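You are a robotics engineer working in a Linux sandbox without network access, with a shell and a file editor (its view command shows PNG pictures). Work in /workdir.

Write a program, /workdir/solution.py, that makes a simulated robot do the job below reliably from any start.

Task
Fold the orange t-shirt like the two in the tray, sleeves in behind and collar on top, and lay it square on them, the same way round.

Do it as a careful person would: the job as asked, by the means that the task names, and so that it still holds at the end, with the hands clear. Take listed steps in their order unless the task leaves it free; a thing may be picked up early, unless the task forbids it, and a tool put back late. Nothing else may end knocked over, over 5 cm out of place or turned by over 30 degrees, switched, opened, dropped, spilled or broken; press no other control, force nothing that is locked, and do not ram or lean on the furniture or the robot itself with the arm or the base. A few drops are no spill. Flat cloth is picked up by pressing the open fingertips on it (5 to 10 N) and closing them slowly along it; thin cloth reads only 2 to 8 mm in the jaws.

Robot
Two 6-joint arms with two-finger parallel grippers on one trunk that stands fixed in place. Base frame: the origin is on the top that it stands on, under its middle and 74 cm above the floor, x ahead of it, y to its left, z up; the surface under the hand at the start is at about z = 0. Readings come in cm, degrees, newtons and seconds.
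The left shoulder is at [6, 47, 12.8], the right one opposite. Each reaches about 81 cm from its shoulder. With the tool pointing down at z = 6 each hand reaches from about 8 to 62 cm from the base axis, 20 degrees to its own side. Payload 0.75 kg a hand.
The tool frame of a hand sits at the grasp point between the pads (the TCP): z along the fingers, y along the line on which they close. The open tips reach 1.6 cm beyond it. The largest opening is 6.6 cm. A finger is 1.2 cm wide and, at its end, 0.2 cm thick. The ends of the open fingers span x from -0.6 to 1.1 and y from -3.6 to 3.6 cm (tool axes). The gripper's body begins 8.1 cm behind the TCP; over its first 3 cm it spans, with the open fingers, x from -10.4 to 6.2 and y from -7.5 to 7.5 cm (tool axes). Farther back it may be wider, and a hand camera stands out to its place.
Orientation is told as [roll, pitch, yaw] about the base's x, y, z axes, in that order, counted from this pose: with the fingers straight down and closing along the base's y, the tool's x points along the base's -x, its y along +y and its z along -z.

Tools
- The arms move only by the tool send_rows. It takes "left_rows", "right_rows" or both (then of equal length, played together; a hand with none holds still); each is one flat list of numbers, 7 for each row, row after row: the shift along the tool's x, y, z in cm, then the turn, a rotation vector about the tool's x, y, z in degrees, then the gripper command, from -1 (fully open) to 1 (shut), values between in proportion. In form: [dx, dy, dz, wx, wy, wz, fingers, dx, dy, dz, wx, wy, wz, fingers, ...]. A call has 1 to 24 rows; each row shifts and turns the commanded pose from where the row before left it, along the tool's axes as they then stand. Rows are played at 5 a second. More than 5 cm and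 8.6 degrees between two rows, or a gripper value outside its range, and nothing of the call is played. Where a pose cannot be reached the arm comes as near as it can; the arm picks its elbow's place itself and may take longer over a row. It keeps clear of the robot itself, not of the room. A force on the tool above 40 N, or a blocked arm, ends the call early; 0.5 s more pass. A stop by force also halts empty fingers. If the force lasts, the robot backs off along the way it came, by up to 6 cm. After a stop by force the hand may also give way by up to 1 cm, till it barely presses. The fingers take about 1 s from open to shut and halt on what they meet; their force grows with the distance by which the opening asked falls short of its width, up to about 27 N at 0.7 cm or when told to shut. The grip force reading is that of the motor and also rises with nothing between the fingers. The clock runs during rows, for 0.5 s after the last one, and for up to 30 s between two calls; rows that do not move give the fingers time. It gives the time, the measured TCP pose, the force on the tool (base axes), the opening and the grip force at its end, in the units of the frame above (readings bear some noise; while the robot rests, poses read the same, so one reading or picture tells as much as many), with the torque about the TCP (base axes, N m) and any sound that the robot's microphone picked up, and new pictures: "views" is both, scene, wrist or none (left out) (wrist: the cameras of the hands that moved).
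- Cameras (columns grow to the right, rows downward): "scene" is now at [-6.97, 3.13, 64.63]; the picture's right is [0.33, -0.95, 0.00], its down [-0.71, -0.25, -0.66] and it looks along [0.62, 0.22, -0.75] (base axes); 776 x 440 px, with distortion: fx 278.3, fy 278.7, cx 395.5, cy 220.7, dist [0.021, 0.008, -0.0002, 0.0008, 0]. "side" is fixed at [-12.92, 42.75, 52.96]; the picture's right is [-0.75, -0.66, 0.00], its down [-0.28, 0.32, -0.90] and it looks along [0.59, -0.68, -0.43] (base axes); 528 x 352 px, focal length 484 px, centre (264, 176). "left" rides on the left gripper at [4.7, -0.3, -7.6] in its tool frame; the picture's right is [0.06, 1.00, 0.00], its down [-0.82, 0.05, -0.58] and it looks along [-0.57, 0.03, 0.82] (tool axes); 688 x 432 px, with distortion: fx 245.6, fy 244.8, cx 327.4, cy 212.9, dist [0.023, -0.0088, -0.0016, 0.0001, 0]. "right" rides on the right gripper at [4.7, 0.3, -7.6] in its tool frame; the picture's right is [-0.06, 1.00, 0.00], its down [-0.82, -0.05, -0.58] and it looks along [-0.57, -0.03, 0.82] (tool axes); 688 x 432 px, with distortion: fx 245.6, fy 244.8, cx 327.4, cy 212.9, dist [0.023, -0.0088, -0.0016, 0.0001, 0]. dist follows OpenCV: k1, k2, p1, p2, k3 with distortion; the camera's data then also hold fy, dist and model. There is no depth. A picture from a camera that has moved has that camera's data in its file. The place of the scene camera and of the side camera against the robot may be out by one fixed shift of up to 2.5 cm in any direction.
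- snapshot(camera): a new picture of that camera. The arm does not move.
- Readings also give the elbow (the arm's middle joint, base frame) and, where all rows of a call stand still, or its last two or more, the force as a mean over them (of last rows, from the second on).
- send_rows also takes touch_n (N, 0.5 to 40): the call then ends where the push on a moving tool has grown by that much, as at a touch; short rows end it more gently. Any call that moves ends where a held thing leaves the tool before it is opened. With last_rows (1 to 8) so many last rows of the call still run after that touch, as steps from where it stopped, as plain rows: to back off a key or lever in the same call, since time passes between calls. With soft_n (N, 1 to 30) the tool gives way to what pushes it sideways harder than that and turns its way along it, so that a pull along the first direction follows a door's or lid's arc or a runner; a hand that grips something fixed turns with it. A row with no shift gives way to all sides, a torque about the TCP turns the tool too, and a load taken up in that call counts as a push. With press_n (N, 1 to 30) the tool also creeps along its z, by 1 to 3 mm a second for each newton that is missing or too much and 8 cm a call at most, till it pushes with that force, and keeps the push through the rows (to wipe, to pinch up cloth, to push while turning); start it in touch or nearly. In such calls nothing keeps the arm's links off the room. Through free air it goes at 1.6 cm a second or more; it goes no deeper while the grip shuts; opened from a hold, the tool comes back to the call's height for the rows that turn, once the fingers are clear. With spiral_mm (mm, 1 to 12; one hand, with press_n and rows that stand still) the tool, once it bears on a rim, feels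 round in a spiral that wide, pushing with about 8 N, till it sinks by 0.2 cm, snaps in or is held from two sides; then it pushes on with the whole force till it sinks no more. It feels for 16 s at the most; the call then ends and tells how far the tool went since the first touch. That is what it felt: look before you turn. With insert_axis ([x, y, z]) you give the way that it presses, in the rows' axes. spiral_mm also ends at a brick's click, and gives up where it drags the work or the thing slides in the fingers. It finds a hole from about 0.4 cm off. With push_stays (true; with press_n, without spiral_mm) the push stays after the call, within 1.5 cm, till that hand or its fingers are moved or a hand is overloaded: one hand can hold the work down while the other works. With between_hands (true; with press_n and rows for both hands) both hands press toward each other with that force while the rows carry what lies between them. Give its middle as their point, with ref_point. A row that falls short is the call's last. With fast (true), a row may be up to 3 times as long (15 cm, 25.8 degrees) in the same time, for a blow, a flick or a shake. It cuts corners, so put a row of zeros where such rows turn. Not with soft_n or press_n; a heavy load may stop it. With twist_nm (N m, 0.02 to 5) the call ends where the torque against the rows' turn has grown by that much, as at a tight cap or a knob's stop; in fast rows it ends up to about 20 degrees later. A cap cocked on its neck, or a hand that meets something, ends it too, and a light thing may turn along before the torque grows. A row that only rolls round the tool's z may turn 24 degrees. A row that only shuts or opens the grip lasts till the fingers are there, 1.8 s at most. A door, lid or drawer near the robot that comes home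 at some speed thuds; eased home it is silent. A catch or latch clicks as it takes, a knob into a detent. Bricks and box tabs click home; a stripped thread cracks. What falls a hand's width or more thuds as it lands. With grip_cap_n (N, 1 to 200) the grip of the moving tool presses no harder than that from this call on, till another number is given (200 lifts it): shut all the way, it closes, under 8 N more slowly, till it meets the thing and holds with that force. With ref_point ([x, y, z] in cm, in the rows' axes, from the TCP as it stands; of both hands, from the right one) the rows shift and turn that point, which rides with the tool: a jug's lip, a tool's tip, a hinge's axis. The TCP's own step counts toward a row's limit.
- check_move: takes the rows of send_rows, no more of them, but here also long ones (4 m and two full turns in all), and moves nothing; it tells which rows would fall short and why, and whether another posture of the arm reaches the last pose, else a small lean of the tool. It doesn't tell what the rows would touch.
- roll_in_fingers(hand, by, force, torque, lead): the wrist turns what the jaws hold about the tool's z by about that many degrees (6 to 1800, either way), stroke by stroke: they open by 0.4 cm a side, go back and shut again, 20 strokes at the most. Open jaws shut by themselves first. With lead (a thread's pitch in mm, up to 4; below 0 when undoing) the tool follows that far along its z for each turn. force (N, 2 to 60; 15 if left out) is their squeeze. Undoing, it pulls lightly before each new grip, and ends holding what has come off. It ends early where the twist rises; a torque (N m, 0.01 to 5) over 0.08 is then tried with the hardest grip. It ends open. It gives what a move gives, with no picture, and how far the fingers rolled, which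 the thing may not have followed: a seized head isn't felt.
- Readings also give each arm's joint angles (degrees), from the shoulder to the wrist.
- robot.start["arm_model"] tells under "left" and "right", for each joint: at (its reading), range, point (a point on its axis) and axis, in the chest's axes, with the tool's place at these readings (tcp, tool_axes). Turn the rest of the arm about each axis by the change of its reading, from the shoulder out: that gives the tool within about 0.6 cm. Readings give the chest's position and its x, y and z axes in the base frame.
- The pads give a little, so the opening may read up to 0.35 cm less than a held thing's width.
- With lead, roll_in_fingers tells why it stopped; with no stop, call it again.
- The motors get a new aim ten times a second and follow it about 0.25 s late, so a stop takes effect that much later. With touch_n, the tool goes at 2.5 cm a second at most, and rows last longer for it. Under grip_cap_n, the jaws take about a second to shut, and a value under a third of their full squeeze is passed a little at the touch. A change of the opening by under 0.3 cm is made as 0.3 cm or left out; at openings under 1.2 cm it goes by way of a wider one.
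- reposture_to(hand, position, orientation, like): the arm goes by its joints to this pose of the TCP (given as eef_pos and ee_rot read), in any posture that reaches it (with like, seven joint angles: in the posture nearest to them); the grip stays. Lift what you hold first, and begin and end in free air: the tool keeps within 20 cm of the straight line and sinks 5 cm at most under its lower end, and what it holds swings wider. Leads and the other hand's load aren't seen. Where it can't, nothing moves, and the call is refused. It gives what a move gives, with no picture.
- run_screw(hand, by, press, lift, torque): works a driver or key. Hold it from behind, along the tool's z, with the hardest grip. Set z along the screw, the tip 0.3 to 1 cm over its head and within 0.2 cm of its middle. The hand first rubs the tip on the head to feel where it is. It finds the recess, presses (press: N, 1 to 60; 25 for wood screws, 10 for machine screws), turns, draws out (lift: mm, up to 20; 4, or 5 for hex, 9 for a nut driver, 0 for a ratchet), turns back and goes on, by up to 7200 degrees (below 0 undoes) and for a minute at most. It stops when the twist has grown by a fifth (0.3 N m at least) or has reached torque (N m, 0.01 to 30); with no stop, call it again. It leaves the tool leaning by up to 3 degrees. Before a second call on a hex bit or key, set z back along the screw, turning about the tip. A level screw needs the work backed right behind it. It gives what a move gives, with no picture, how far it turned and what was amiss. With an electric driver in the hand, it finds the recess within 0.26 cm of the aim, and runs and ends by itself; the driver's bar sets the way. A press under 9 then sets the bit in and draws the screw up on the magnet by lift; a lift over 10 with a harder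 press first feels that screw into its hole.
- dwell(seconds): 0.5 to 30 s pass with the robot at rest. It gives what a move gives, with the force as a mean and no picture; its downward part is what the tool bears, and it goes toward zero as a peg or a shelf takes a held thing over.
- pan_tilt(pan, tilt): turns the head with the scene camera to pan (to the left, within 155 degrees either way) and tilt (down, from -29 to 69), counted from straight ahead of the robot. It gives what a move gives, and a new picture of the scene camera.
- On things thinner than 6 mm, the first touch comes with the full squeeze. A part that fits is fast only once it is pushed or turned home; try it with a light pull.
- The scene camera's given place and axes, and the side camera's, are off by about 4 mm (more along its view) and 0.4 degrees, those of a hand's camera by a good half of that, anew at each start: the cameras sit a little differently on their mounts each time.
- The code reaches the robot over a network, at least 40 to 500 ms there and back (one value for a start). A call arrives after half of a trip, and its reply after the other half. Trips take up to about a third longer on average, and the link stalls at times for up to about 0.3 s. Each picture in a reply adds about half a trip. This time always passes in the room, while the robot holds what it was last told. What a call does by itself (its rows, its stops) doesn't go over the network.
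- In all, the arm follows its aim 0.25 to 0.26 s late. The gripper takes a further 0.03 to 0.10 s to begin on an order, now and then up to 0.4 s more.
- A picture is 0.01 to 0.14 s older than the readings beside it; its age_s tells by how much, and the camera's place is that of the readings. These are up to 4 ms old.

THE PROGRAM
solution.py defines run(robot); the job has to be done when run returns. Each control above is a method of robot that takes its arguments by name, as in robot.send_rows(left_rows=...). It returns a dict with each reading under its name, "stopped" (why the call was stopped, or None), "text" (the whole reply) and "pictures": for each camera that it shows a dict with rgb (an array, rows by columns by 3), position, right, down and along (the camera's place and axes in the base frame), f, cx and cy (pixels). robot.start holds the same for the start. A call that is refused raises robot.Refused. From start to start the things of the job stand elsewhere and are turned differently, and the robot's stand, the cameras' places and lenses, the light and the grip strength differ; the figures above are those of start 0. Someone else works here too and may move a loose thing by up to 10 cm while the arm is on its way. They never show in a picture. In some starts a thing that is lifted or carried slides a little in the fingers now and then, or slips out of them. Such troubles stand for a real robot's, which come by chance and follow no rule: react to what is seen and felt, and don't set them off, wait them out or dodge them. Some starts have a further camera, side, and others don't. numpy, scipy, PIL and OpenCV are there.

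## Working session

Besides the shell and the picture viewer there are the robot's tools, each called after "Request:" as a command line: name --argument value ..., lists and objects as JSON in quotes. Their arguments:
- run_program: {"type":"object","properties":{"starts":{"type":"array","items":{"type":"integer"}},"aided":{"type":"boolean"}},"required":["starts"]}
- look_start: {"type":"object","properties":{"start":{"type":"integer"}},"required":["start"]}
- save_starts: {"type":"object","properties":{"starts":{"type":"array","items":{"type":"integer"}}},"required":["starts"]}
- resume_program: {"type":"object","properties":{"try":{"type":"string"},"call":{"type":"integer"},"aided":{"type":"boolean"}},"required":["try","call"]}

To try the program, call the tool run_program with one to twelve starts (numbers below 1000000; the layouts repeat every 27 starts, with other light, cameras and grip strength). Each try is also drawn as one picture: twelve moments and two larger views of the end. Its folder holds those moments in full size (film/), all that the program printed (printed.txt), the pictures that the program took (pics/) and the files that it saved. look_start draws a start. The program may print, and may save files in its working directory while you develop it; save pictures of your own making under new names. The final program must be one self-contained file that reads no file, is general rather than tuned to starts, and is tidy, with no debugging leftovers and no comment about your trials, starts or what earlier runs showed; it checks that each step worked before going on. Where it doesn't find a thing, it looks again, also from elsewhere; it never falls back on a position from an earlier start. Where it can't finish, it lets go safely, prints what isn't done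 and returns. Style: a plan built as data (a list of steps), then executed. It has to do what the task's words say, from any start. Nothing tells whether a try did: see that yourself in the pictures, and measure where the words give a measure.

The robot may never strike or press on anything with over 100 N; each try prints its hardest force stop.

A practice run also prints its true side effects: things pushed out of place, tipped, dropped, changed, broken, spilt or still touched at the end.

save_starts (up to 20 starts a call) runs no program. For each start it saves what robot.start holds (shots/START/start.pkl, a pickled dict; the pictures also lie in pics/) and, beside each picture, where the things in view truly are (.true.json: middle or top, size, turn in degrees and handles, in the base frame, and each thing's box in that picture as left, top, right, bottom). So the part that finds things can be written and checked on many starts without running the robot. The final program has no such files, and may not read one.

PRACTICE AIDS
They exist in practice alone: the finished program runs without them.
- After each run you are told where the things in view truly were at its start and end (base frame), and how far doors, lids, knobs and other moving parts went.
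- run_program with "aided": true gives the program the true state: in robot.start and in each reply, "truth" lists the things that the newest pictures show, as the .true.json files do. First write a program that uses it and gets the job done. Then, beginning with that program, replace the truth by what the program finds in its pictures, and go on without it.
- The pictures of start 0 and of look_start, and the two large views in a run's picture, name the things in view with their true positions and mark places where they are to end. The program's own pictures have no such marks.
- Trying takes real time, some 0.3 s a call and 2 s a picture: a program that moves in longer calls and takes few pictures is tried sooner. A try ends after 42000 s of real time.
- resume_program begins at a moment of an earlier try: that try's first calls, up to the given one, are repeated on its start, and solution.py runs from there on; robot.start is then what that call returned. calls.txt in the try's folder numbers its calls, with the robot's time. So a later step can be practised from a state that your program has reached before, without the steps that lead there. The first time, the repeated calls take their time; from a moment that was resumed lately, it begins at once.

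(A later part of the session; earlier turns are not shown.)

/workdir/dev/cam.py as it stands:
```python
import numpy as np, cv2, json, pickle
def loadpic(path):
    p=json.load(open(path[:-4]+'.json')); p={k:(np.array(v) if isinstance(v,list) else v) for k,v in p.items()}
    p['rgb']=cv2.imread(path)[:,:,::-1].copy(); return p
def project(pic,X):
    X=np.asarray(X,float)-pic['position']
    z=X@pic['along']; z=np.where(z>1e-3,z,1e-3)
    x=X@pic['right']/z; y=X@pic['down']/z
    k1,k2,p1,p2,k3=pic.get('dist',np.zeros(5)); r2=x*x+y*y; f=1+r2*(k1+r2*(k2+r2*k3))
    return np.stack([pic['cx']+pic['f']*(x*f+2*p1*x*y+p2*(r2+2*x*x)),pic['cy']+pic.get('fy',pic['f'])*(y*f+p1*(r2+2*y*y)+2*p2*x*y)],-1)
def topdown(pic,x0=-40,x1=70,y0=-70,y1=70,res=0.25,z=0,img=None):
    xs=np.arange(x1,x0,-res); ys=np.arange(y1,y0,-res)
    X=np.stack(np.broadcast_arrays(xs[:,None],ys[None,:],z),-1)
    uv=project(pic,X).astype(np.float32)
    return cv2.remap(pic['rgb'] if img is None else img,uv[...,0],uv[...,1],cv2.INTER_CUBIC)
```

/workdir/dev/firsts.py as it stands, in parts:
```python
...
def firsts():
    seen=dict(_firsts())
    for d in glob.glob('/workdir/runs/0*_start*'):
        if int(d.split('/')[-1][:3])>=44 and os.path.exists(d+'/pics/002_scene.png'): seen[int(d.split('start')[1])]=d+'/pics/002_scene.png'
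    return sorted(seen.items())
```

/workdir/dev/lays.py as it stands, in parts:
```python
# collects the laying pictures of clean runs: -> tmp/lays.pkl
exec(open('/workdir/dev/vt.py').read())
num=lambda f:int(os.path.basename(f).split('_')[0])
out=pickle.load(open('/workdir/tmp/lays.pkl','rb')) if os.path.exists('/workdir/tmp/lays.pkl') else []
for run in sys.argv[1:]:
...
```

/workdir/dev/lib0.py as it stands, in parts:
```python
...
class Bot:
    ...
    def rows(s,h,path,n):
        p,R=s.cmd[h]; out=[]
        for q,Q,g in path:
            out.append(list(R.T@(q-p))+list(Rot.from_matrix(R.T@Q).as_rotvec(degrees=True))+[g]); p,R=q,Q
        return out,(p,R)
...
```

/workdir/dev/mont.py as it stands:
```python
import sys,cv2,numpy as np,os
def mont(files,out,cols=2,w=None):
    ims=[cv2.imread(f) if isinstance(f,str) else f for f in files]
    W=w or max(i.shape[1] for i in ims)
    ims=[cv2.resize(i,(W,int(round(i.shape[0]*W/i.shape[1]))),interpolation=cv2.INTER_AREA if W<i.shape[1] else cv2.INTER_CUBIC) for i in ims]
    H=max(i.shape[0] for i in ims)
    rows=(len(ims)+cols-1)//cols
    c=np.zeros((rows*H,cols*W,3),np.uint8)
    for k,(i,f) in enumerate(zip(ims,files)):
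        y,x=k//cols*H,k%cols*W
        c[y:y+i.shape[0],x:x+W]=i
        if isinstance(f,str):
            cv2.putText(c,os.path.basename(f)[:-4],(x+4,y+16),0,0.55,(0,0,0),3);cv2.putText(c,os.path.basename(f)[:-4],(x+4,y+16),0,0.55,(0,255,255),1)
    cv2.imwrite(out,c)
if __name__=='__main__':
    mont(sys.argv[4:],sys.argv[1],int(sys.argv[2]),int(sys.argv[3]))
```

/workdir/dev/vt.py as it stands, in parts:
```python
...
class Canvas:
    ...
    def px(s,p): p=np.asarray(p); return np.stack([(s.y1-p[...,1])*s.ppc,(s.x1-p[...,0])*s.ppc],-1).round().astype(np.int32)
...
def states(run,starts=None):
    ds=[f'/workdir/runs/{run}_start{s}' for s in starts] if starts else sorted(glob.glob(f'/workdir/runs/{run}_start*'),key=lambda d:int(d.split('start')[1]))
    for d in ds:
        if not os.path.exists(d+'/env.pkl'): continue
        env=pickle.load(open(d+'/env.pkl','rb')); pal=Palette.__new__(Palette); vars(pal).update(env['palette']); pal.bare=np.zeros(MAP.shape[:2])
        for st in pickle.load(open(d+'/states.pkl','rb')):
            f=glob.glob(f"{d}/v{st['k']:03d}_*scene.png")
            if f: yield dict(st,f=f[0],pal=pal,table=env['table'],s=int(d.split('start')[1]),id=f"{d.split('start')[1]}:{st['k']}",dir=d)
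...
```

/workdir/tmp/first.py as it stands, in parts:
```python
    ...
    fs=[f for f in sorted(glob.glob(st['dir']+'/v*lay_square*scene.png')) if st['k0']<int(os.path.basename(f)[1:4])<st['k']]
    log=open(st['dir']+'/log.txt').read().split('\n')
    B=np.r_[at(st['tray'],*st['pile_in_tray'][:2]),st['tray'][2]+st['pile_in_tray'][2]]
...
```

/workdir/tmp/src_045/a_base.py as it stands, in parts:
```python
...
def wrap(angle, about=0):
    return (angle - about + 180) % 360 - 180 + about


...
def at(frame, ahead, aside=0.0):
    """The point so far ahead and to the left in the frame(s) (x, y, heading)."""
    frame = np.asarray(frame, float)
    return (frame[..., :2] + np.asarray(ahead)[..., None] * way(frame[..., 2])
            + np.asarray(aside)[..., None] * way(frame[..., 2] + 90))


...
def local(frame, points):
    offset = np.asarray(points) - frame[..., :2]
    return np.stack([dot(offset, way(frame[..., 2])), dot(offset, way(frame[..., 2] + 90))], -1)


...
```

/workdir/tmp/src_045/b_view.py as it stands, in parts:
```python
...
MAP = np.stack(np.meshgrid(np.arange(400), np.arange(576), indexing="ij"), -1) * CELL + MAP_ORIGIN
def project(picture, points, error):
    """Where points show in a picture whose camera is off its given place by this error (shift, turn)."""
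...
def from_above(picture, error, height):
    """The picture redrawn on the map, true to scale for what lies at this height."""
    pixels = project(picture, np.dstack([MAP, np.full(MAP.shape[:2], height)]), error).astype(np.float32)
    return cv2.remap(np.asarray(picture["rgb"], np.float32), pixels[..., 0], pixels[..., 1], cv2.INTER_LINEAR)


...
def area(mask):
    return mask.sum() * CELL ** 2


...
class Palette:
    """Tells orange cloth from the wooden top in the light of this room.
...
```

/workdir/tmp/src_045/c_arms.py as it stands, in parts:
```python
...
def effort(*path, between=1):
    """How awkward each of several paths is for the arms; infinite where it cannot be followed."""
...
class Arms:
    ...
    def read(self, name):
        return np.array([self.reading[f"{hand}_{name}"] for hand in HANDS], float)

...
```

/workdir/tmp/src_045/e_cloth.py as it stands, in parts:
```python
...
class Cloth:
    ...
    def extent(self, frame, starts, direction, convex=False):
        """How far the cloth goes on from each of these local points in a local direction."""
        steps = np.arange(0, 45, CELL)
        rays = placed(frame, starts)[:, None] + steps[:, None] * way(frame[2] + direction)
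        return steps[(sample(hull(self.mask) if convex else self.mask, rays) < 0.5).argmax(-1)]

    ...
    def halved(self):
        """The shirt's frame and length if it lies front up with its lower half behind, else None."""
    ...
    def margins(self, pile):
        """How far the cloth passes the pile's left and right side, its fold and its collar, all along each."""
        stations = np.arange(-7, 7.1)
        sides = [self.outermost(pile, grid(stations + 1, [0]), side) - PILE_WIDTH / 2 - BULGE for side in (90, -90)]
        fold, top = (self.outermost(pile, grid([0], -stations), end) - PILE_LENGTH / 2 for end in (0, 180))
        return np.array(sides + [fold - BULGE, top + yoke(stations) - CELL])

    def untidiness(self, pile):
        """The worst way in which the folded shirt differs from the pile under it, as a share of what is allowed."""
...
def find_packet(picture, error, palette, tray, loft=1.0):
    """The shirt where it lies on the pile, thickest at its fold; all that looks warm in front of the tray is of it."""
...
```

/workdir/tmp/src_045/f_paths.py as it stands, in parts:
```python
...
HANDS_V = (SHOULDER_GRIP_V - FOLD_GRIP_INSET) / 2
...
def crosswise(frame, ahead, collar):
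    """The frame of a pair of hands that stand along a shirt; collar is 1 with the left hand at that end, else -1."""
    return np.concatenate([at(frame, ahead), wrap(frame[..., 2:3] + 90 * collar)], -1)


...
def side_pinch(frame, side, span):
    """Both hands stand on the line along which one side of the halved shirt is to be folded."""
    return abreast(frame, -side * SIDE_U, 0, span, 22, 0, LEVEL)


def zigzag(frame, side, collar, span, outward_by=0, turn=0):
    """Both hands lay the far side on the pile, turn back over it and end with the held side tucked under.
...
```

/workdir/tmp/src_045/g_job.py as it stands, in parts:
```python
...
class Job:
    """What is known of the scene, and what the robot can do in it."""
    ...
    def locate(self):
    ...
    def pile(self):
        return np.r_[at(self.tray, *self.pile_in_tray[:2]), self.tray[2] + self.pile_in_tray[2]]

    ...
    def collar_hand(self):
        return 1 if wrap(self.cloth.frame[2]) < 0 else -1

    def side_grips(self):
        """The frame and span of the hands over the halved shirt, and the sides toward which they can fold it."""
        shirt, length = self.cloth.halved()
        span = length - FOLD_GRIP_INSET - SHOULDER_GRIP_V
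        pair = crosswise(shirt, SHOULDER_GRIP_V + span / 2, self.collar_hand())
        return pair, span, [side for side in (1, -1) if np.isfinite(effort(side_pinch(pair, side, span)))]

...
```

View /workdir/tmp/m.png

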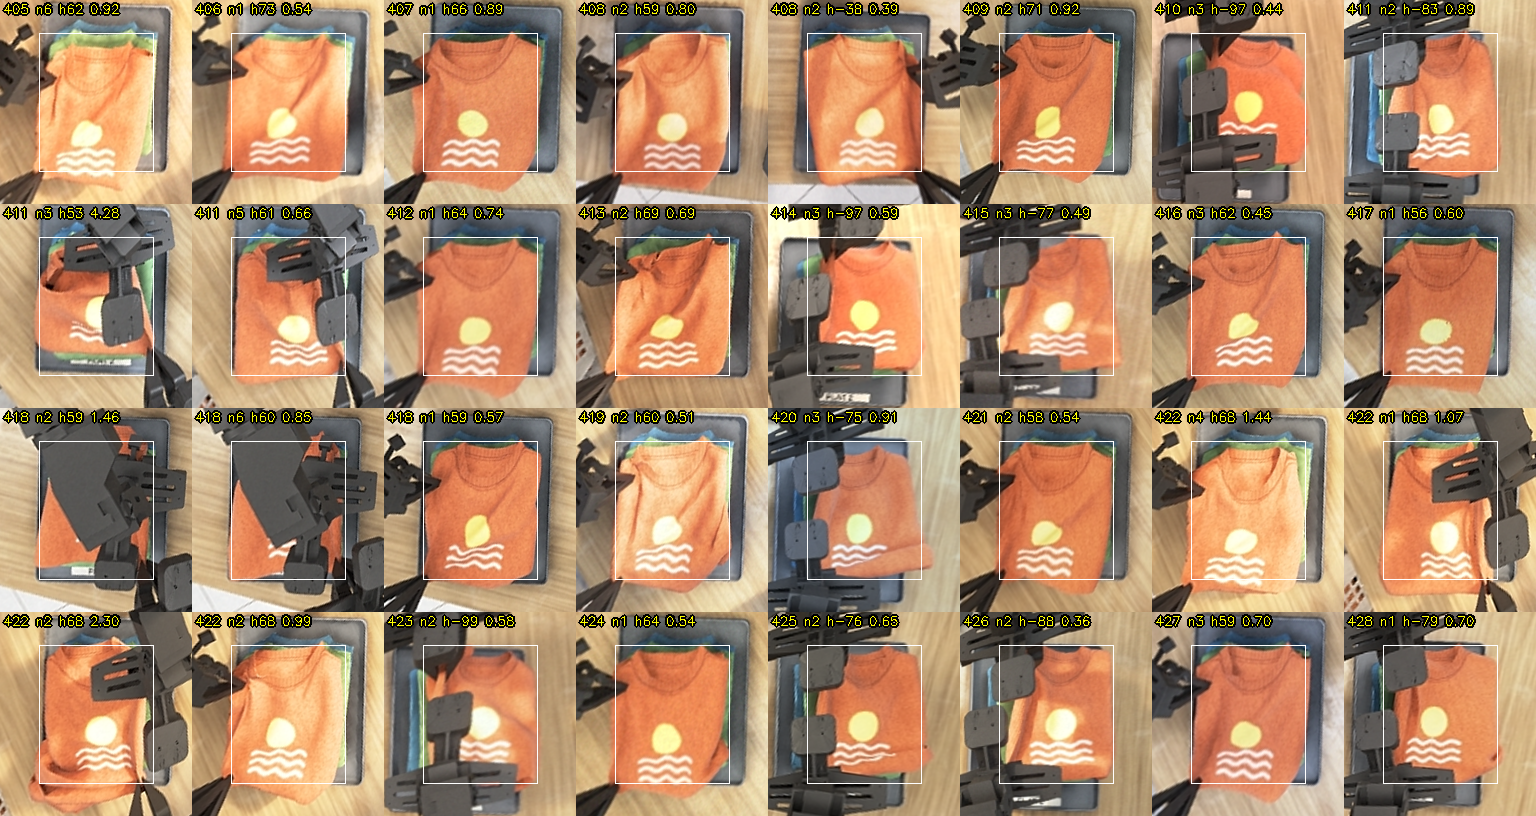

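```bash
cd /workdir; cat > dev/jobat.py <<'E'
def jobat(first,f):
    job=Job.__new__(Job); job.tray=job.home=job.pile_in_tray=job.error=job.cloth=None; job.surveyed=job.tray_taken=job.approved=job.alarmed=False
    job.held,job.missed=[],[]; job.openings=job.spreads=job.all_spreads=job.hauls=job.draws=job.packets=0; job.chance=np.random.default_rng(0)
    job.picture=loadpic(first); job.locate(); job.tray_taken=True; job.picture=loadpic(f); job.tray=None; job.locate(); return job
E
cat > tmp/sd.py <<'E'
exec(open('/workdir/dev/vt.py').read()); exec(open('/workdir/dev/jobat.py').read())
np.set_printoptions(precision=1,suppress=True,linewidth=200)
L=pickle.load(open('/workdir/tmp/lays.pkl','rb')); ims=[]
for o in L:
    job=jobat(os.path.dirname(o['before'])+'/002_scene.png',o['before'])
    if job.cloth.halved() is None: print(o['s'],'not halved'); continue
    (pair,span,sides),collar=job.side_grips(),job.collar_hand(); op=crosswise(job.pile(),HANDS_V,collar)
    u=find_packet(loadpic(o['after']),o['err'],job.palette,o['tray']).untidiness(o['pile'])
    print(o['s'],collar,job.pile(),'%.2f'%u,[(side,np.array([effort(side_pinch(pair,side,span)),effort(*zigzag(op,side,collar,span)),job.cloth.extent(pair,[(0,0)],90+90*side)[0]]).round(1).tolist()) for side in sides])
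    sh,l=job.cloth.halved(); V,U=np.meshgrid(np.arange(-3,27,1/3.6),np.arange(-27,27,1/3.6),indexing='ij'); px=project(job.picture,np.dstack([at(sh,V,U),np.full(V.shape,.7)]),o['err']).astype(np.float32)
    im=np.ascontiguousarray(cv2.remap(job.picture['rgb'],px[...,0],px[...,1],cv2.INTER_CUBIC)[...,::-1]); cv2.putText(im,f"{o['s']} {collar} {u:.2f}",(3,12),0,0.42,(0,0,0),1); ims.append(im)
mont(ims,'/workdir/tmp/m.png',8)
E
timeout 500 python3 tmp/sd.py
```

```text
405 -1 [30.8 25.  61.8] 0.92 [(1, [6.8, 11.4, 19.0]), (-1, [0.0, 10.7, 23.0])]
406 -1 [30.9 21.2 73.2] 0.54 [(1, [5.9, 5.4, 19.5]), (-1, [0.0, 5.0, 21.0])]
407 -1 [34.7 20.7 66.2] 0.89 [(1, [6.1, 5.8, 19.8]), (-1, [0.0, 6.2, 19.8])]
408 -1 [20.9 22.2 58.5] 0.80 [(1, [35.3, inf, 19.5]), (-1, [0.0, 8.9, 19.0])]
408 1 [ 20.7  -9.6 -37.7] 0.39 [(1, [0.0, 8.8, 19.2]), (-1, [0.0, 6.2, 19.5])]
409 -1 [30.6 21.4 70.7] 0.92 [(1, [5.2, 5.6, 19.0]), (-1, [0.0, 5.2, 19.8])]
410 1 [ 34.4  26.1 -96.5] 0.44 [(1, [0.0, 10.5, 19.8]), (-1, [1.6, 11.4, 21.0])]
411 1 [ 31.3  21.8 -83.1] 0.89 [(1, [0.0, 7.6, 21.2]), (-1, [4.7, 8.9, 22.0])]
411 -1 [29.1 23.7 52.7] 4.28 [(1, [0.0, 15.6, 21.5]), (-1, [7.2, 10.8, 21.5])]
411 -1 [31.2 22.3 61.4] 0.66 [(1, [0.0, 7.2, 20.2]), (-1, [9.7, 6.8, 20.8])]
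412 -1 [34.2 21.3 63.6] 0.74 [(1, [8.3, 6.5, 18.8]), (-1, [0.0, 6.8, 20.2])]
413 -1 [36.3 21.9 68.8] 0.69 [(1, [3.0, 8.3, 17.2]), (-1, [0.0, 8.9, 23.5])]
414 1 [ 31.5  26.4 -97. ] 0.59 [(1, [0.0, 9.1, 18.5]), (-1, [11.5, 9.0, 18.8])]
415 1 [ 25.7  22.6 -76.6] 0.49 [(1, [0.0, 7.9, 17.2]), (-1, [19.3, 9.3, 20.5])]
416 -1 [30.7 21.3 62.4] 0.45 [(1, [5.6, 5.7, 19.0]), (-1, [0.0, 5.3, 18.8])]
417 -1 [29.7 22.3 55.8] 0.60 [(1, [6.3, 8.4, 18.8]), (-1, [0.0, 7.4, 17.8])]
418 -1 [21.3 13.6 59.2] 1.46 [(1, [0.0, 8.0, 20.5])]
418 -1 [21.  14.5 59.8] 0.85 [(1, [0.0, 7.1, 19.2]), (-1, [1.7, 3.1, 16.8])]
418 -1 [20.5 14.3 59.3] 0.57 [(1, [0.0, 7.7, 18.5]), (-1, [3.2, 2.4, 18.0])]
419 -1 [29.8 21.4 59.9] 0.51 [(1, [7.2, 6.0, 20.8]), (-1, [0.0, 5.3, 18.0])]
420 1 [ 25.4  22.9 -74.6] 0.91 [(1, [0.0, 8.9, 18.8]), (-1, [6.2, 10.4, 20.2])]
421 -1 [29.5 21.2 58.5] 0.54 [(1, [4.2, 6.4, 22.8]), (-1, [0.0, 5.8, 19.0])]
422 -1 [32.1 20.3 68.1] 1.44 [(1, [17.8, 4.4, 18.0]), (-1, [0.0, 4.5, 20.2])]
422 -1 [35.3 20.8 67.8] 1.07 [(1, [0.0, 6.3, 19.5]), (-1, [1.1, 6.8, 21.0])]
422 -1 [32.4 20.3 67.7] 2.30 [(1, [0.0, 4.3, 19.0]), (-1, [12.1, 4.5, 20.8])]
422 -1 [32.5 20.5 67.5] 0.99 [(1, [10.8, 4.9, 20.0]), (-1, [0.0, 5.2, 20.5])]
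423 1 [ 38.1  21.1 -99.1] 0.58 [(1, [0.0, 6.1, 20.8]), (-1, [0.0, 7.0, 17.8])]
424 -1 [31.  20.6 63.5] 0.54 [(1, [8.0, 4.7, 21.2]), (-1, [0.0, 4.5, 18.5])]
425 1 [ 28.   22.2 -76.4] 0.65 [(1, [0.0, 9.7, 18.0]), (-1, [4.0, 11.2, 21.2])]
426 1 [ 28.6  22.9 -87.9] 0.36 [(1, [0.0, 7.2, 21.5]), (-1, [12.6, 6.4, 20.2])]
427 -1 [32.9 21.8 59.4] 0.70 [(1, [8.0, 7.3, 19.0]), (-1, [0.0, 7.4, 20.0])]
428 1 [ 26.3  22.6 -79.2] 0.70 [(1, [0.0, 6.8, 20.8]), (-1, [10.2, 8.0, 20.2])]
```

View /workdir/tmp/m.png

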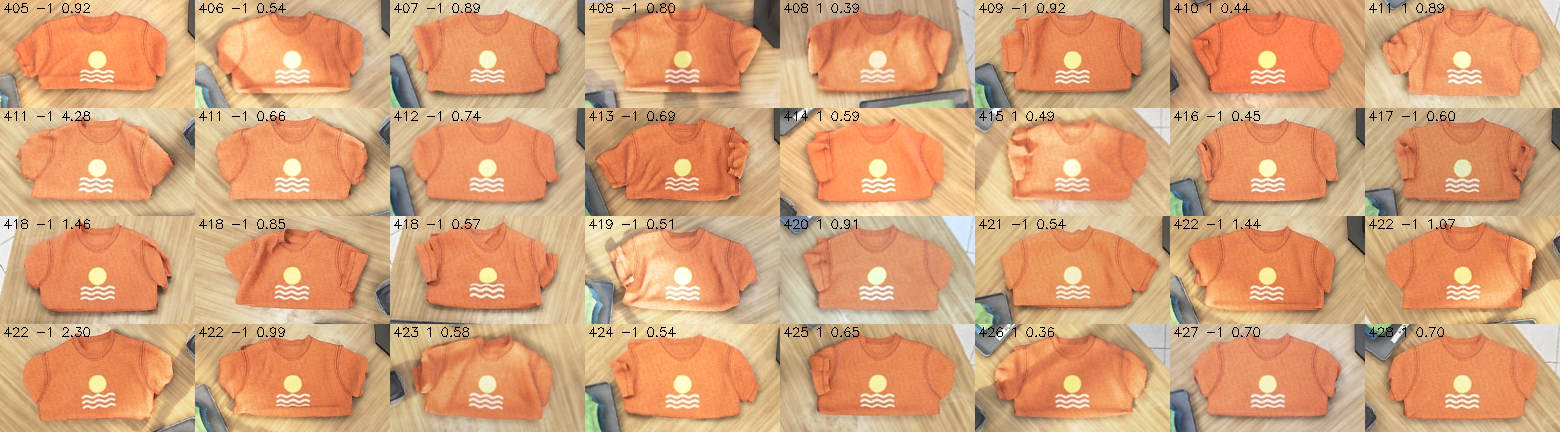

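```bash
cd /workdir; for r in 039 040 041 042 043; do grep -H "M fin" runs/${r}_start*/log.txt | sed 's/runs\///; s/\/log.txt//' ; done | awk '{print}' | sort -k5,6 | cut -c1-150 | head -80
```

```text
043_start192:M fin -1 -1 [-10.1, -8.4, 9.8, 8.6, -10.3, -9.2, 11.1, 11.1, -10.8, 0.1, 7.6]
043_start144:M fin 1 1 [-10.2, -10.4, 8.5, 9.9, -8.5, -9.6, 11.4, 10.3, -10.0, -1.4, 7.4]
043_start148:M fin -1 -1 [-10.2, -7.5, 8.7, 8.7, -8.9, -8.6, 13.4, 11.0, -9.7, -1.2, 7.8]
042_start22:M fin -1 -1 [-10.2, -7.7, 9.0, 9.0, -10.8, -11.1, 11.0, 9.9, -11.7, -0.6, 7.6]
043_start161:M fin -1 1 [-10.2, -9.4, 9.2, 9.3, -8.1, -9.1, 13.0, 11.4, -10.1, -0.6, 7.7]
042_start115:M fin -1 -1 [-10.3, -8.0, 9.6, 8.9, -10.2, -9.5, 10.0, 10.0, -11.0, -0.8, 7.7]
043_start165:M fin -1 -1 [-10.6, -8.8, 9.0, 8.6, -10.9, -9.9, 9.8, 10.3, -11.1, 0.0, 7.3]
043_start161:M fin 1 1 [-7.0, -8.1, 8.1, 7.7, -12.6, -10.8, 10.7, 9.6, -12.0, -1.8, 8.4]
042_start132:M fin -1 1 [-7.1, -11.1, 9.4, 8.8, -11.6, -10.9, 8.1, 10.1, -11.5, 0.9, 7.7]
043_start141:M fin -1 1 [-7.2, -9.2, 8.2, 9.6, -11.2, -11.7, 11.3, 9.8, -11.1, -1.8, 8.4]
043_start188:M fin 1 1 [-7.9, -10.2, 10.2, 7.4, -9.2, -7.3, 12.3, 13.1, -9.9, -0.2, 7.3]
042_start110:M fin -1 -1 [-8.6, -7.5, 10.2, 8.7, -10.5, -8.7, 12.0, 10.9, -10.5, 0.0, 7.8]
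043_start145:M fin 1 1 [-8.7, -8.8, 9.6, 9.3, -9.7, -8.0, 11.3, 11.1, -10.0, -0.2, 7.5]
042_start134:M fin 1 -1 [-8.8, -9.6, 9.6, 8.7, -9.6, -8.4, 11.3, 11.1, -8.6, 1.0, 8.6]
042_start113:M fin 1 1 [-8.9, -9.4, 9.9, 9.0, -8.7, -8.9, 10.9, 11.5, -10.0, -0.1, 8.4]
043_start148:M fin -1 -1 [-9.0, -7.4, 8.6, 7.2, -11.1, -9.5, 12.1, 11.7, -11.3, -1.4, 7.8]
042_start127:M fin -1 -1 [-9.1, -7.2, 10.0, 8.7, -10.3, -9.1, 11.0, 10.6, -10.5, 0.5, 8.3]
042_start131:M fin 1 1 [-9.1, -8.2, 8.7, 9.3, -8.7, -10.6, 10.8, 8.3, -11.3, -0.7, 7.9]
043_start146:M fin -1 -1 [-9.2, -7.7, 9.2, 8.5, -11.0, -9.6, 9.7, 10.7, -10.9, 0.3, 7.6]
043_start143:M fin -1 1 [-9.2, -8.2, 9.2, 9.4, -9.2, -11.0, 9.1, 10.0, -11.4, 0.5, 8.2]
042_start132:M fin -1 -1 [-9.4, -6.7, 7.9, 8.6, -9.0, -10.0, 12.1, 10.3, -10.0, -0.8, 8.3]
042_start112:M fin -1 -1 [-9.4, -7.5, 8.6, 8.1, -10.8, -10.6, 10.4, 9.6, -10.9, -0.7, 7.6]
043_start147:M fin -1 -1 [-9.6, -7.4, 8.4, 8.7, -10.5, -11.4, 8.9, 10.0, -11.4, 0.7, 8.4]
042_start108:M fin -1 -1 [-9.7, -7.9, 9.7, 8.9, -9.3, -9.5, 9.1, 9.2, -10.3, -0.8, 8.4]grep: runs/039_start*/log.txt: No such file or directory
grep: runs/040_start*/log.txt: No such file or directory
grep: runs/041_start*/log.txt: No such file or directory
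```

```bash
cd /workdir; cat > tmp/ly2.py <<'E'
exec(open('/workdir/dev/vt.py').read())
np.set_printoptions(precision=1,suppress=True,linewidth=220,sign=' ',floatmode='fixed')
L=pickle.load(open('/workdir/tmp/lays.pkl','rb'))
def variant(o,pal):
    im=from_above(loadpic(o['lays'][0]),o['err'],6.4); P=o['pile']; dark=im.max(-1)<100
    u=local(P,MAP); near=(abs(u[...,0])<12)&(abs(u[...,1])<15)
    far=0 if area(dark&near&(u[...,1]<-9))>area(dark&near&(u[...,1]>9)&(im.max(-1)<85)) else 1
    return far
for o in L:
    pal=Palette.__new__(Palette); vars(pal).update(o['pal']); P=o['pile']
    B=(o['s'],int(os.path.basename(o['after'])[:3])) in ((411,273),(411,391),(418,81),(418,236),(422,200),(422,408),(408,239),(408,238),(408,240)) or (o['s']==408 and P[2]<0)
    far=int(B); rows=[]
    for f in o['lays']+[o['after']]:
        pic=loadpic(f); pk=find_packet(pic,o['err'],pal,o['tray'],loft=1.8 if f!=o['after'] else 1)
        if pk is None: rows.append('none'); continue
        m=pk.margins(P); upper,lower=np.median([m[far,:6],m[far,-6:]],-1); fold,top=np.median(m[2:,7*far:7*far+8],-1)
        rows.append(str(np.array([upper,lower,fold,top])))
    h=np.stack([np.median(m[:,:8],-1),np.median(m[:,7:],-1)],-1)
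    print(o['s'],'B' if B else 'A' if P[2]>0 else 'C','%.2f'%pk.untidiness(P),' '.join(rows[:-1]),'=>',rows[-1],'near',h[1-far],h[2:,1-far])
E
timeout 500 python3 tmp/ly2.py | sort -k2,2
```

```text
405 A 0.92 [ 1.7  0.6  0.2 -2.6] [ 0.8 -1.9 -0.6 -1.1] [ 1.3  0.6  0.3 -0.4] [-2.9  0.6 -0.4 -1.4] [-1.6 -2.2 -2.4 -0.8] [ 1.1 -0.8  1.3 -1.9] => [ 1.5  0.6  0.6 -1.8] near [ 0.8  0.2] [ 0.4 -1.8]
406 A 0.54 [-0.0  0.5  0.6 -0.4] => [ 0.4  0.7  0.2 -0.4] near [ 0.6  0.2] [-0.0 -0.3]
407 A 0.89 [ 0.1  0.1  1.6 -0.4] => [ 0.5  0.4  1.0 -0.3] near [ 1.7  0.9] [-0.1 -0.4]
408 A 0.80 [ 0.4 -0.8  0.4  1.0] [ 0.2 -0.5  1.2  0.5] => [ 0.3 -0.1  0.8  0.6] near [ 0.3  0.1] [ 0.5  0.5]
409 A 0.92 [-0.6 -1.8  1.4 -1.6] [-0.4 -1.0 -0.3  0.2] => [ 0.4 -0.3 -0.9  0.3] near [ 1.9  0.8] [-1.5  0.3]
412 A 0.74 [-0.1 -0.5  1.4 -0.7] => [ 0.1 -0.1  1.4 -0.7] near [ 0.8  0.6] [-0.3 -0.3]
413 A 0.69 [-0.5  0.7  0.4 -1.2] [ 0.1  0.2 -1.3 -0.4] => [ 1.2  0.7 -1.6  0.2] near [ 0.5  0.1] [-1.4 -0.1]
416 A 0.45 [ 0.4 -0.6  0.2  0.2] [-1.3 -0.9  0.4  0.1] [-0.2  0.1  0.1  0.1] => [ 0.4  0.2 -0.1  0.2] near [ 0.7  0.5] [ 0.2 -0.5]
417 A 0.60 [-0.2 -0.8  1.1 -0.6] => [ 0.1 -0.4  1.5 -0.6] near [-0.0 -0.0] [ 0.7 -0.7]
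418 A 0.57 [ 0.1 -0.3 -0.3 -0.2] => [ 0.5  0.4 -0.4  0.1] near [-0.2 -0.8] [-0.6  0.3]
419 A 0.51 [ 0.7  0.2  0.2  0.0] [-0.8  0.2  0.1  0.1] => [ 0.3  1.0 -0.6  0.2] near [ 0.1 -0.0] [-0.6 -0.1]
421 A 0.54 [-1.3 -1.0  1.2 -1.2] [-0.2 -1.0  0.6 -0.1] => [ 0.2 -0.4  0.6 -0.1] near [ 0.8  0.6] [-0.6 -0.2]
422 A 0.99 [ 1.2  0.7  3.1 -0.8] [-0.1 -0.4  1.8  0.1] => [ 1.2  0.5  1.0  0.2] near [ 1.2  0.4] [-0.8  0.4]
422 A 1.44 [ 1.0 -1.1  1.1 -0.5] [-0.9 -0.9 -0.0  0.6] [ 1.2  0.6 -0.0  0.1] [-1.3  0.6  1.4 -0.8] => [ 1.4  0.7  1.9 -0.4] near [ 0.6 -0.1] [ 1.2 -0.3]
424 A 0.54 [-0.8 -0.4  0.4 -0.4] => [-0.1 -0.3 -0.8 -0.4] near [ 1.0  0.8] [-0.4 -0.5]
427 A 0.70 [ 0.1 -0.6  1.8 -1.2] [ 1.7  2.6 -1.4  0.4] [ 0.4 -0.2  0.8 -0.3] => [ 1.2  0.2  1.0  0.0] near [-0.0 -0.4] [-0.5  0.3]
408 B 0.39 [-1.0 -2.1 -0.7  0.6] [ 0.3 -0.8  0.5 -0.2] => [ 0.5 -0.3  0.7 -0.0] near [ 0.2 -0.1] [ 0.2 -0.6]
411 B 0.66 [-1.1 -1.0  0.1 -4.3] [ 0.1  0.7 -3.1  1.1] [-0.9 -1.4  0.2 -4.2] [ 0.2  0.7 -3.3  1.3] [-0.9 -1.2 -0.3 -2.0] => [-1.1 -1.3 -0.3 -0.4] near [-0.1  1.1] [-0.9  0.0]
411 B 4.28 [-1.3 -0.7 -2.1 -5.8] [-0.0 -1.4 -4.9 -5.1] [-0.0 -0.4 -4.5 -4.7] => [ 0.4 -0.1 -4.3  0.8] near [-0.4  0.3] [-3.3  2.7]
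418 B 0.85 [ -1.6  -0.3   0.2 -10.5] [ -0.2   0.9  -2.4 -10.6] [ -0.2   0.4  -1.6 -10.6] [ -0.5   0.4  -1.8 -10.6] [ -0.3   0.4  -1.6 -10.6] [ -5.2  -0.3  -1.5 -10.6] => [-0.2  0.2 -1.1  0.9] near [ 1.1  0.9] [-2.1  1.8]
418 B 1.46 [ -1.4  -0.1  -0.9 -10.5] none => [-1.1  0.3 -2.7  3.6] near [ 1.1  0.7] [-2.2  3.3]
422 B 1.07 [-0.9 -0.3  1.2 -0.8] => [-0.4  0.4  1.7 -0.8] near [ 2.4  2.1] [ 1.0 -0.4]
422 B 2.30 [-1.9 -1.1  3.6 -1.5] [-0.8 -0.5  2.8  0.3] => [-0.6 -0.1  4.8  0.5] near [ 0.9  0.4] [ 2.6  1.0]
410 C 0.44 [ 0.6  0.2 -0.7  0.4] [ 0.7  0.7 -0.7  0.7] [-0.1 -0.4 -0.7  0.2] => [ 0.3 -0.3 -0.1 -0.3] near [-0.1  0.6] [-0.4  0.7]
411 C 0.89 [-0.0 -0.3 -0.7  2.2] [-0.4 -0.4  0.8  0.9] => [ 0.2  0.4  1.1  0.9] near [-0.0 -0.3] [ 1.4  0.6]
414 C 0.59 [ 1.8  1.9 -1.2  0.5] [ 1.3 -0.1 -1.3  0.3] [ 0.7 -0.0 -0.6  0.1] => [ 0.1 -0.1 -0.1  0.0] near [ 0.4  1.4] [-0.1  0.0]
415 C 0.49 [-0.6 -2.0 -0.6  0.7] [ 0.4  0.7 -0.8  1.0] [-0.0  0.2 -0.8  0.7] => [ 0.9  1.1 -0.7  1.0] near [-0.0  0.2] [-0.5  0.6]
420 C 0.91 [ 0.5  0.6 -0.5 -0.6] [-0.6  0.4 -0.8 -0.5] [-1.1  0.1 -0.9 -0.4] => [-0.9  0.7 -0.7 -0.3] near [ 0.5  0.6] [ 0.2 -0.7]
423 C 0.58 [ 1.2  1.2 -4.6  1.8] [-0.1 -0.7 -2.7 -0.3] => [ 0.3  0.1  0.9 -0.7] near [-0.3  0.2] [-0.1  0.6]
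425 C 0.65 [ 1.1  1.1 -2.4  1.4] [ 0.3 -0.0 -1.8  0.3] => [ 0.6  0.3 -1.6  0.5] near [ 0.4  0.8] [-0.8  0.3]
426 C 0.36 [-0.5 -1.6 -1.0  0.8] [-0.1 -0.8 -0.4  0.6] => [ 0.1 -0.4 -0.3  0.1] near [-0.3  0.1] [-0.1  0.1]
428 C 0.70 [ 0.1 -0.3 -0.8  0.8] => [ 0.6  0.1 -0.5  1.2] near [-0.4 -0.2] [-0.8  1.3]
```

```bash
cd /workdir; ls runs | sed 's/_start.*//' | uniq | tr '\n' ' '; cat > tmp/sz.py <<'E'
exec(open('/workdir/dev/vt.py').read())
np.set_printoptions(precision=1,suppress=True,linewidth=220,sign=' ',floatmode='fixed')
n=0
for run in ('042','043'):
  for st in states(run):
    if st.get('on_pile') and st['act']=='fold_sides':
        t=st['truth']; o=t['orange t-shirt']
        if n==0: print(o); print(t.get('folded green t-shirt'))
        n+=1
        g=t.get('folded green t-shirt')
        if not g or 'corners' not in o: continue
        P=np.r_[g['centre'][:2],g['yaw']-90]; pk=find_packet(loadpic(st['f']),st['error'],st['pal'],st['tray']); m=pk.margins(P)
        c=local(P,np.array(o['corners'])[:,:2])
        print(st['s'],'size',np.array(o.get('size',0)),'yaw %.0f'%wrap(o.get('yaw',0)-g['yaw']),'cornerspan',np.ptp(c,axis=0)-(22.9,18.9),'median',np.median(m[2:],-1).sum().round(1),np.median(m[:2],-1).sum().round(1),'max',m[2:].max(-1).sum().round(1),m[:2].max(-1).sum().round(1))
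E
python3 tmp/sz.py
```

```text
003 004 005 006 007 008 009 010 011 012 013 014 015 016 017 018 019 020 021 022 023 024 025 026 027 028 029 030 031 032 033 034 038 042 043 044 045 {'name': 'orange t-shirt', 'centre': [32.9, 22.3, 5.7], 'corners': [[45.9, 26.0, 6.3], [32.2, 35.5, 7.0], [18.8, 18.1, 5.0], [35.1, 7.9, 5.4]], 'top_z': 7.6, 'own_corners': [[29.6, 14.8, 5.1], [24.9, 17.2, 4.8], [33.3, 18.8, 4.7], [28.6, 21.1, 5.4]], 'lies_open': 0.31, 'neck': [26.6, 12.4, 4.4]}
{'name': 'folded green t-shirt', 'centre': [33.1, 22.1, 3.5], 'size': [18.9, 22.9, 2.1], 'yaw': 149.0, 'tilt': 0, 'foot_top_z': [2.5, 4.6]}
22 size 0 yaw -149 cornerspan [-0.7  0.3] median 1.2 0.5 max 2.6 1.2
108 size 0 yaw -152 cornerspan [-4.3  0.4] median -1.3 -0.0 max 0.2 0.5
110 size 0 yaw -157 cornerspan [-0.4 -0.1] median -0.2 1.1 max 1.7 2.4
112 size 0 yaw -160 cornerspan [-1.8 -0.9] median -0.5 0.6 max 0.4 1.1
113 size 0 yaw 7 cornerspan [-2.6  0.4] median 0.1 0.9 max 0.6 1.6
115 size 0 yaw -153 cornerspan [-2.7  1.0] median -0.9 0.5 max 0.1 1.2
127 size 0 yaw -163 cornerspan [-1.6  0.2] median -0.2 1.1 max 2.2 2.0
131 size 0 yaw -20 cornerspan [-1.5 -0.5] median 0.5 0.4 max 1.6 1.1
132 size 0 yaw -150 cornerspan [-0.9 -0.8] median 0.1 0.9 max 3.0 1.9
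132 size 0 yaw -151 cornerspan [-1.2  1.6] median -0.2 0.6 max 1.1 2.1
134 size 0 yaw 43 cornerspan [-2.1  0.3] median -0.8 1.5 max 0.7 2.7
141 size 0 yaw -149 cornerspan [ 0.1 -0.1] median -0.3 0.4 max 2.1 0.9
143 size 0 yaw -151 cornerspan [-2.0 -0.3] median -0.3 0.1 max 1.9 0.7
144 size 0 yaw 7 cornerspan [-1.8  1.4] median -0.0 0.7 max 2.1 2.0
145 size 0 yaw -12 cornerspan [-1.9 -0.5] median 0.3 0.5 max 0.9 1.2
146 size 0 yaw -157 cornerspan [-1.2 -0.5] median -0.1 0.7 max 1.4 1.4
147 size 0 yaw -146 cornerspan [-1.6 -0.6] median -0.7 0.6 max 0.4 1.4
148 size 0 yaw -148 cornerspan [ 0.3 -1.3] median 2.0 -0.1 max 3.8 0.5
148 size 0 yaw 177 cornerspan [-0.6 -0.0] median 0.6 0.1 max 2.0 0.9
161 size 0 yaw 35 cornerspan [ 0.4 -2.7] median 1.3 -0.3 max 3.2 -0.0
161 size 0 yaw 149 cornerspan [-0.8  0.6] median 1.8 1.7 max 3.4 2.6
165 size 0 yaw -147 cornerspan [-1.7  0.6] median -0.5 0.4 max 1.1 0.9
188 size 0 yaw 29 cornerspan [-0.6  1.5] median 1.3 0.2 max 1.8 1.1
192 size 0 yaw -147 cornerspan [-1.5  1.0] median -0.0 1.1 max 1.5 1.5
```

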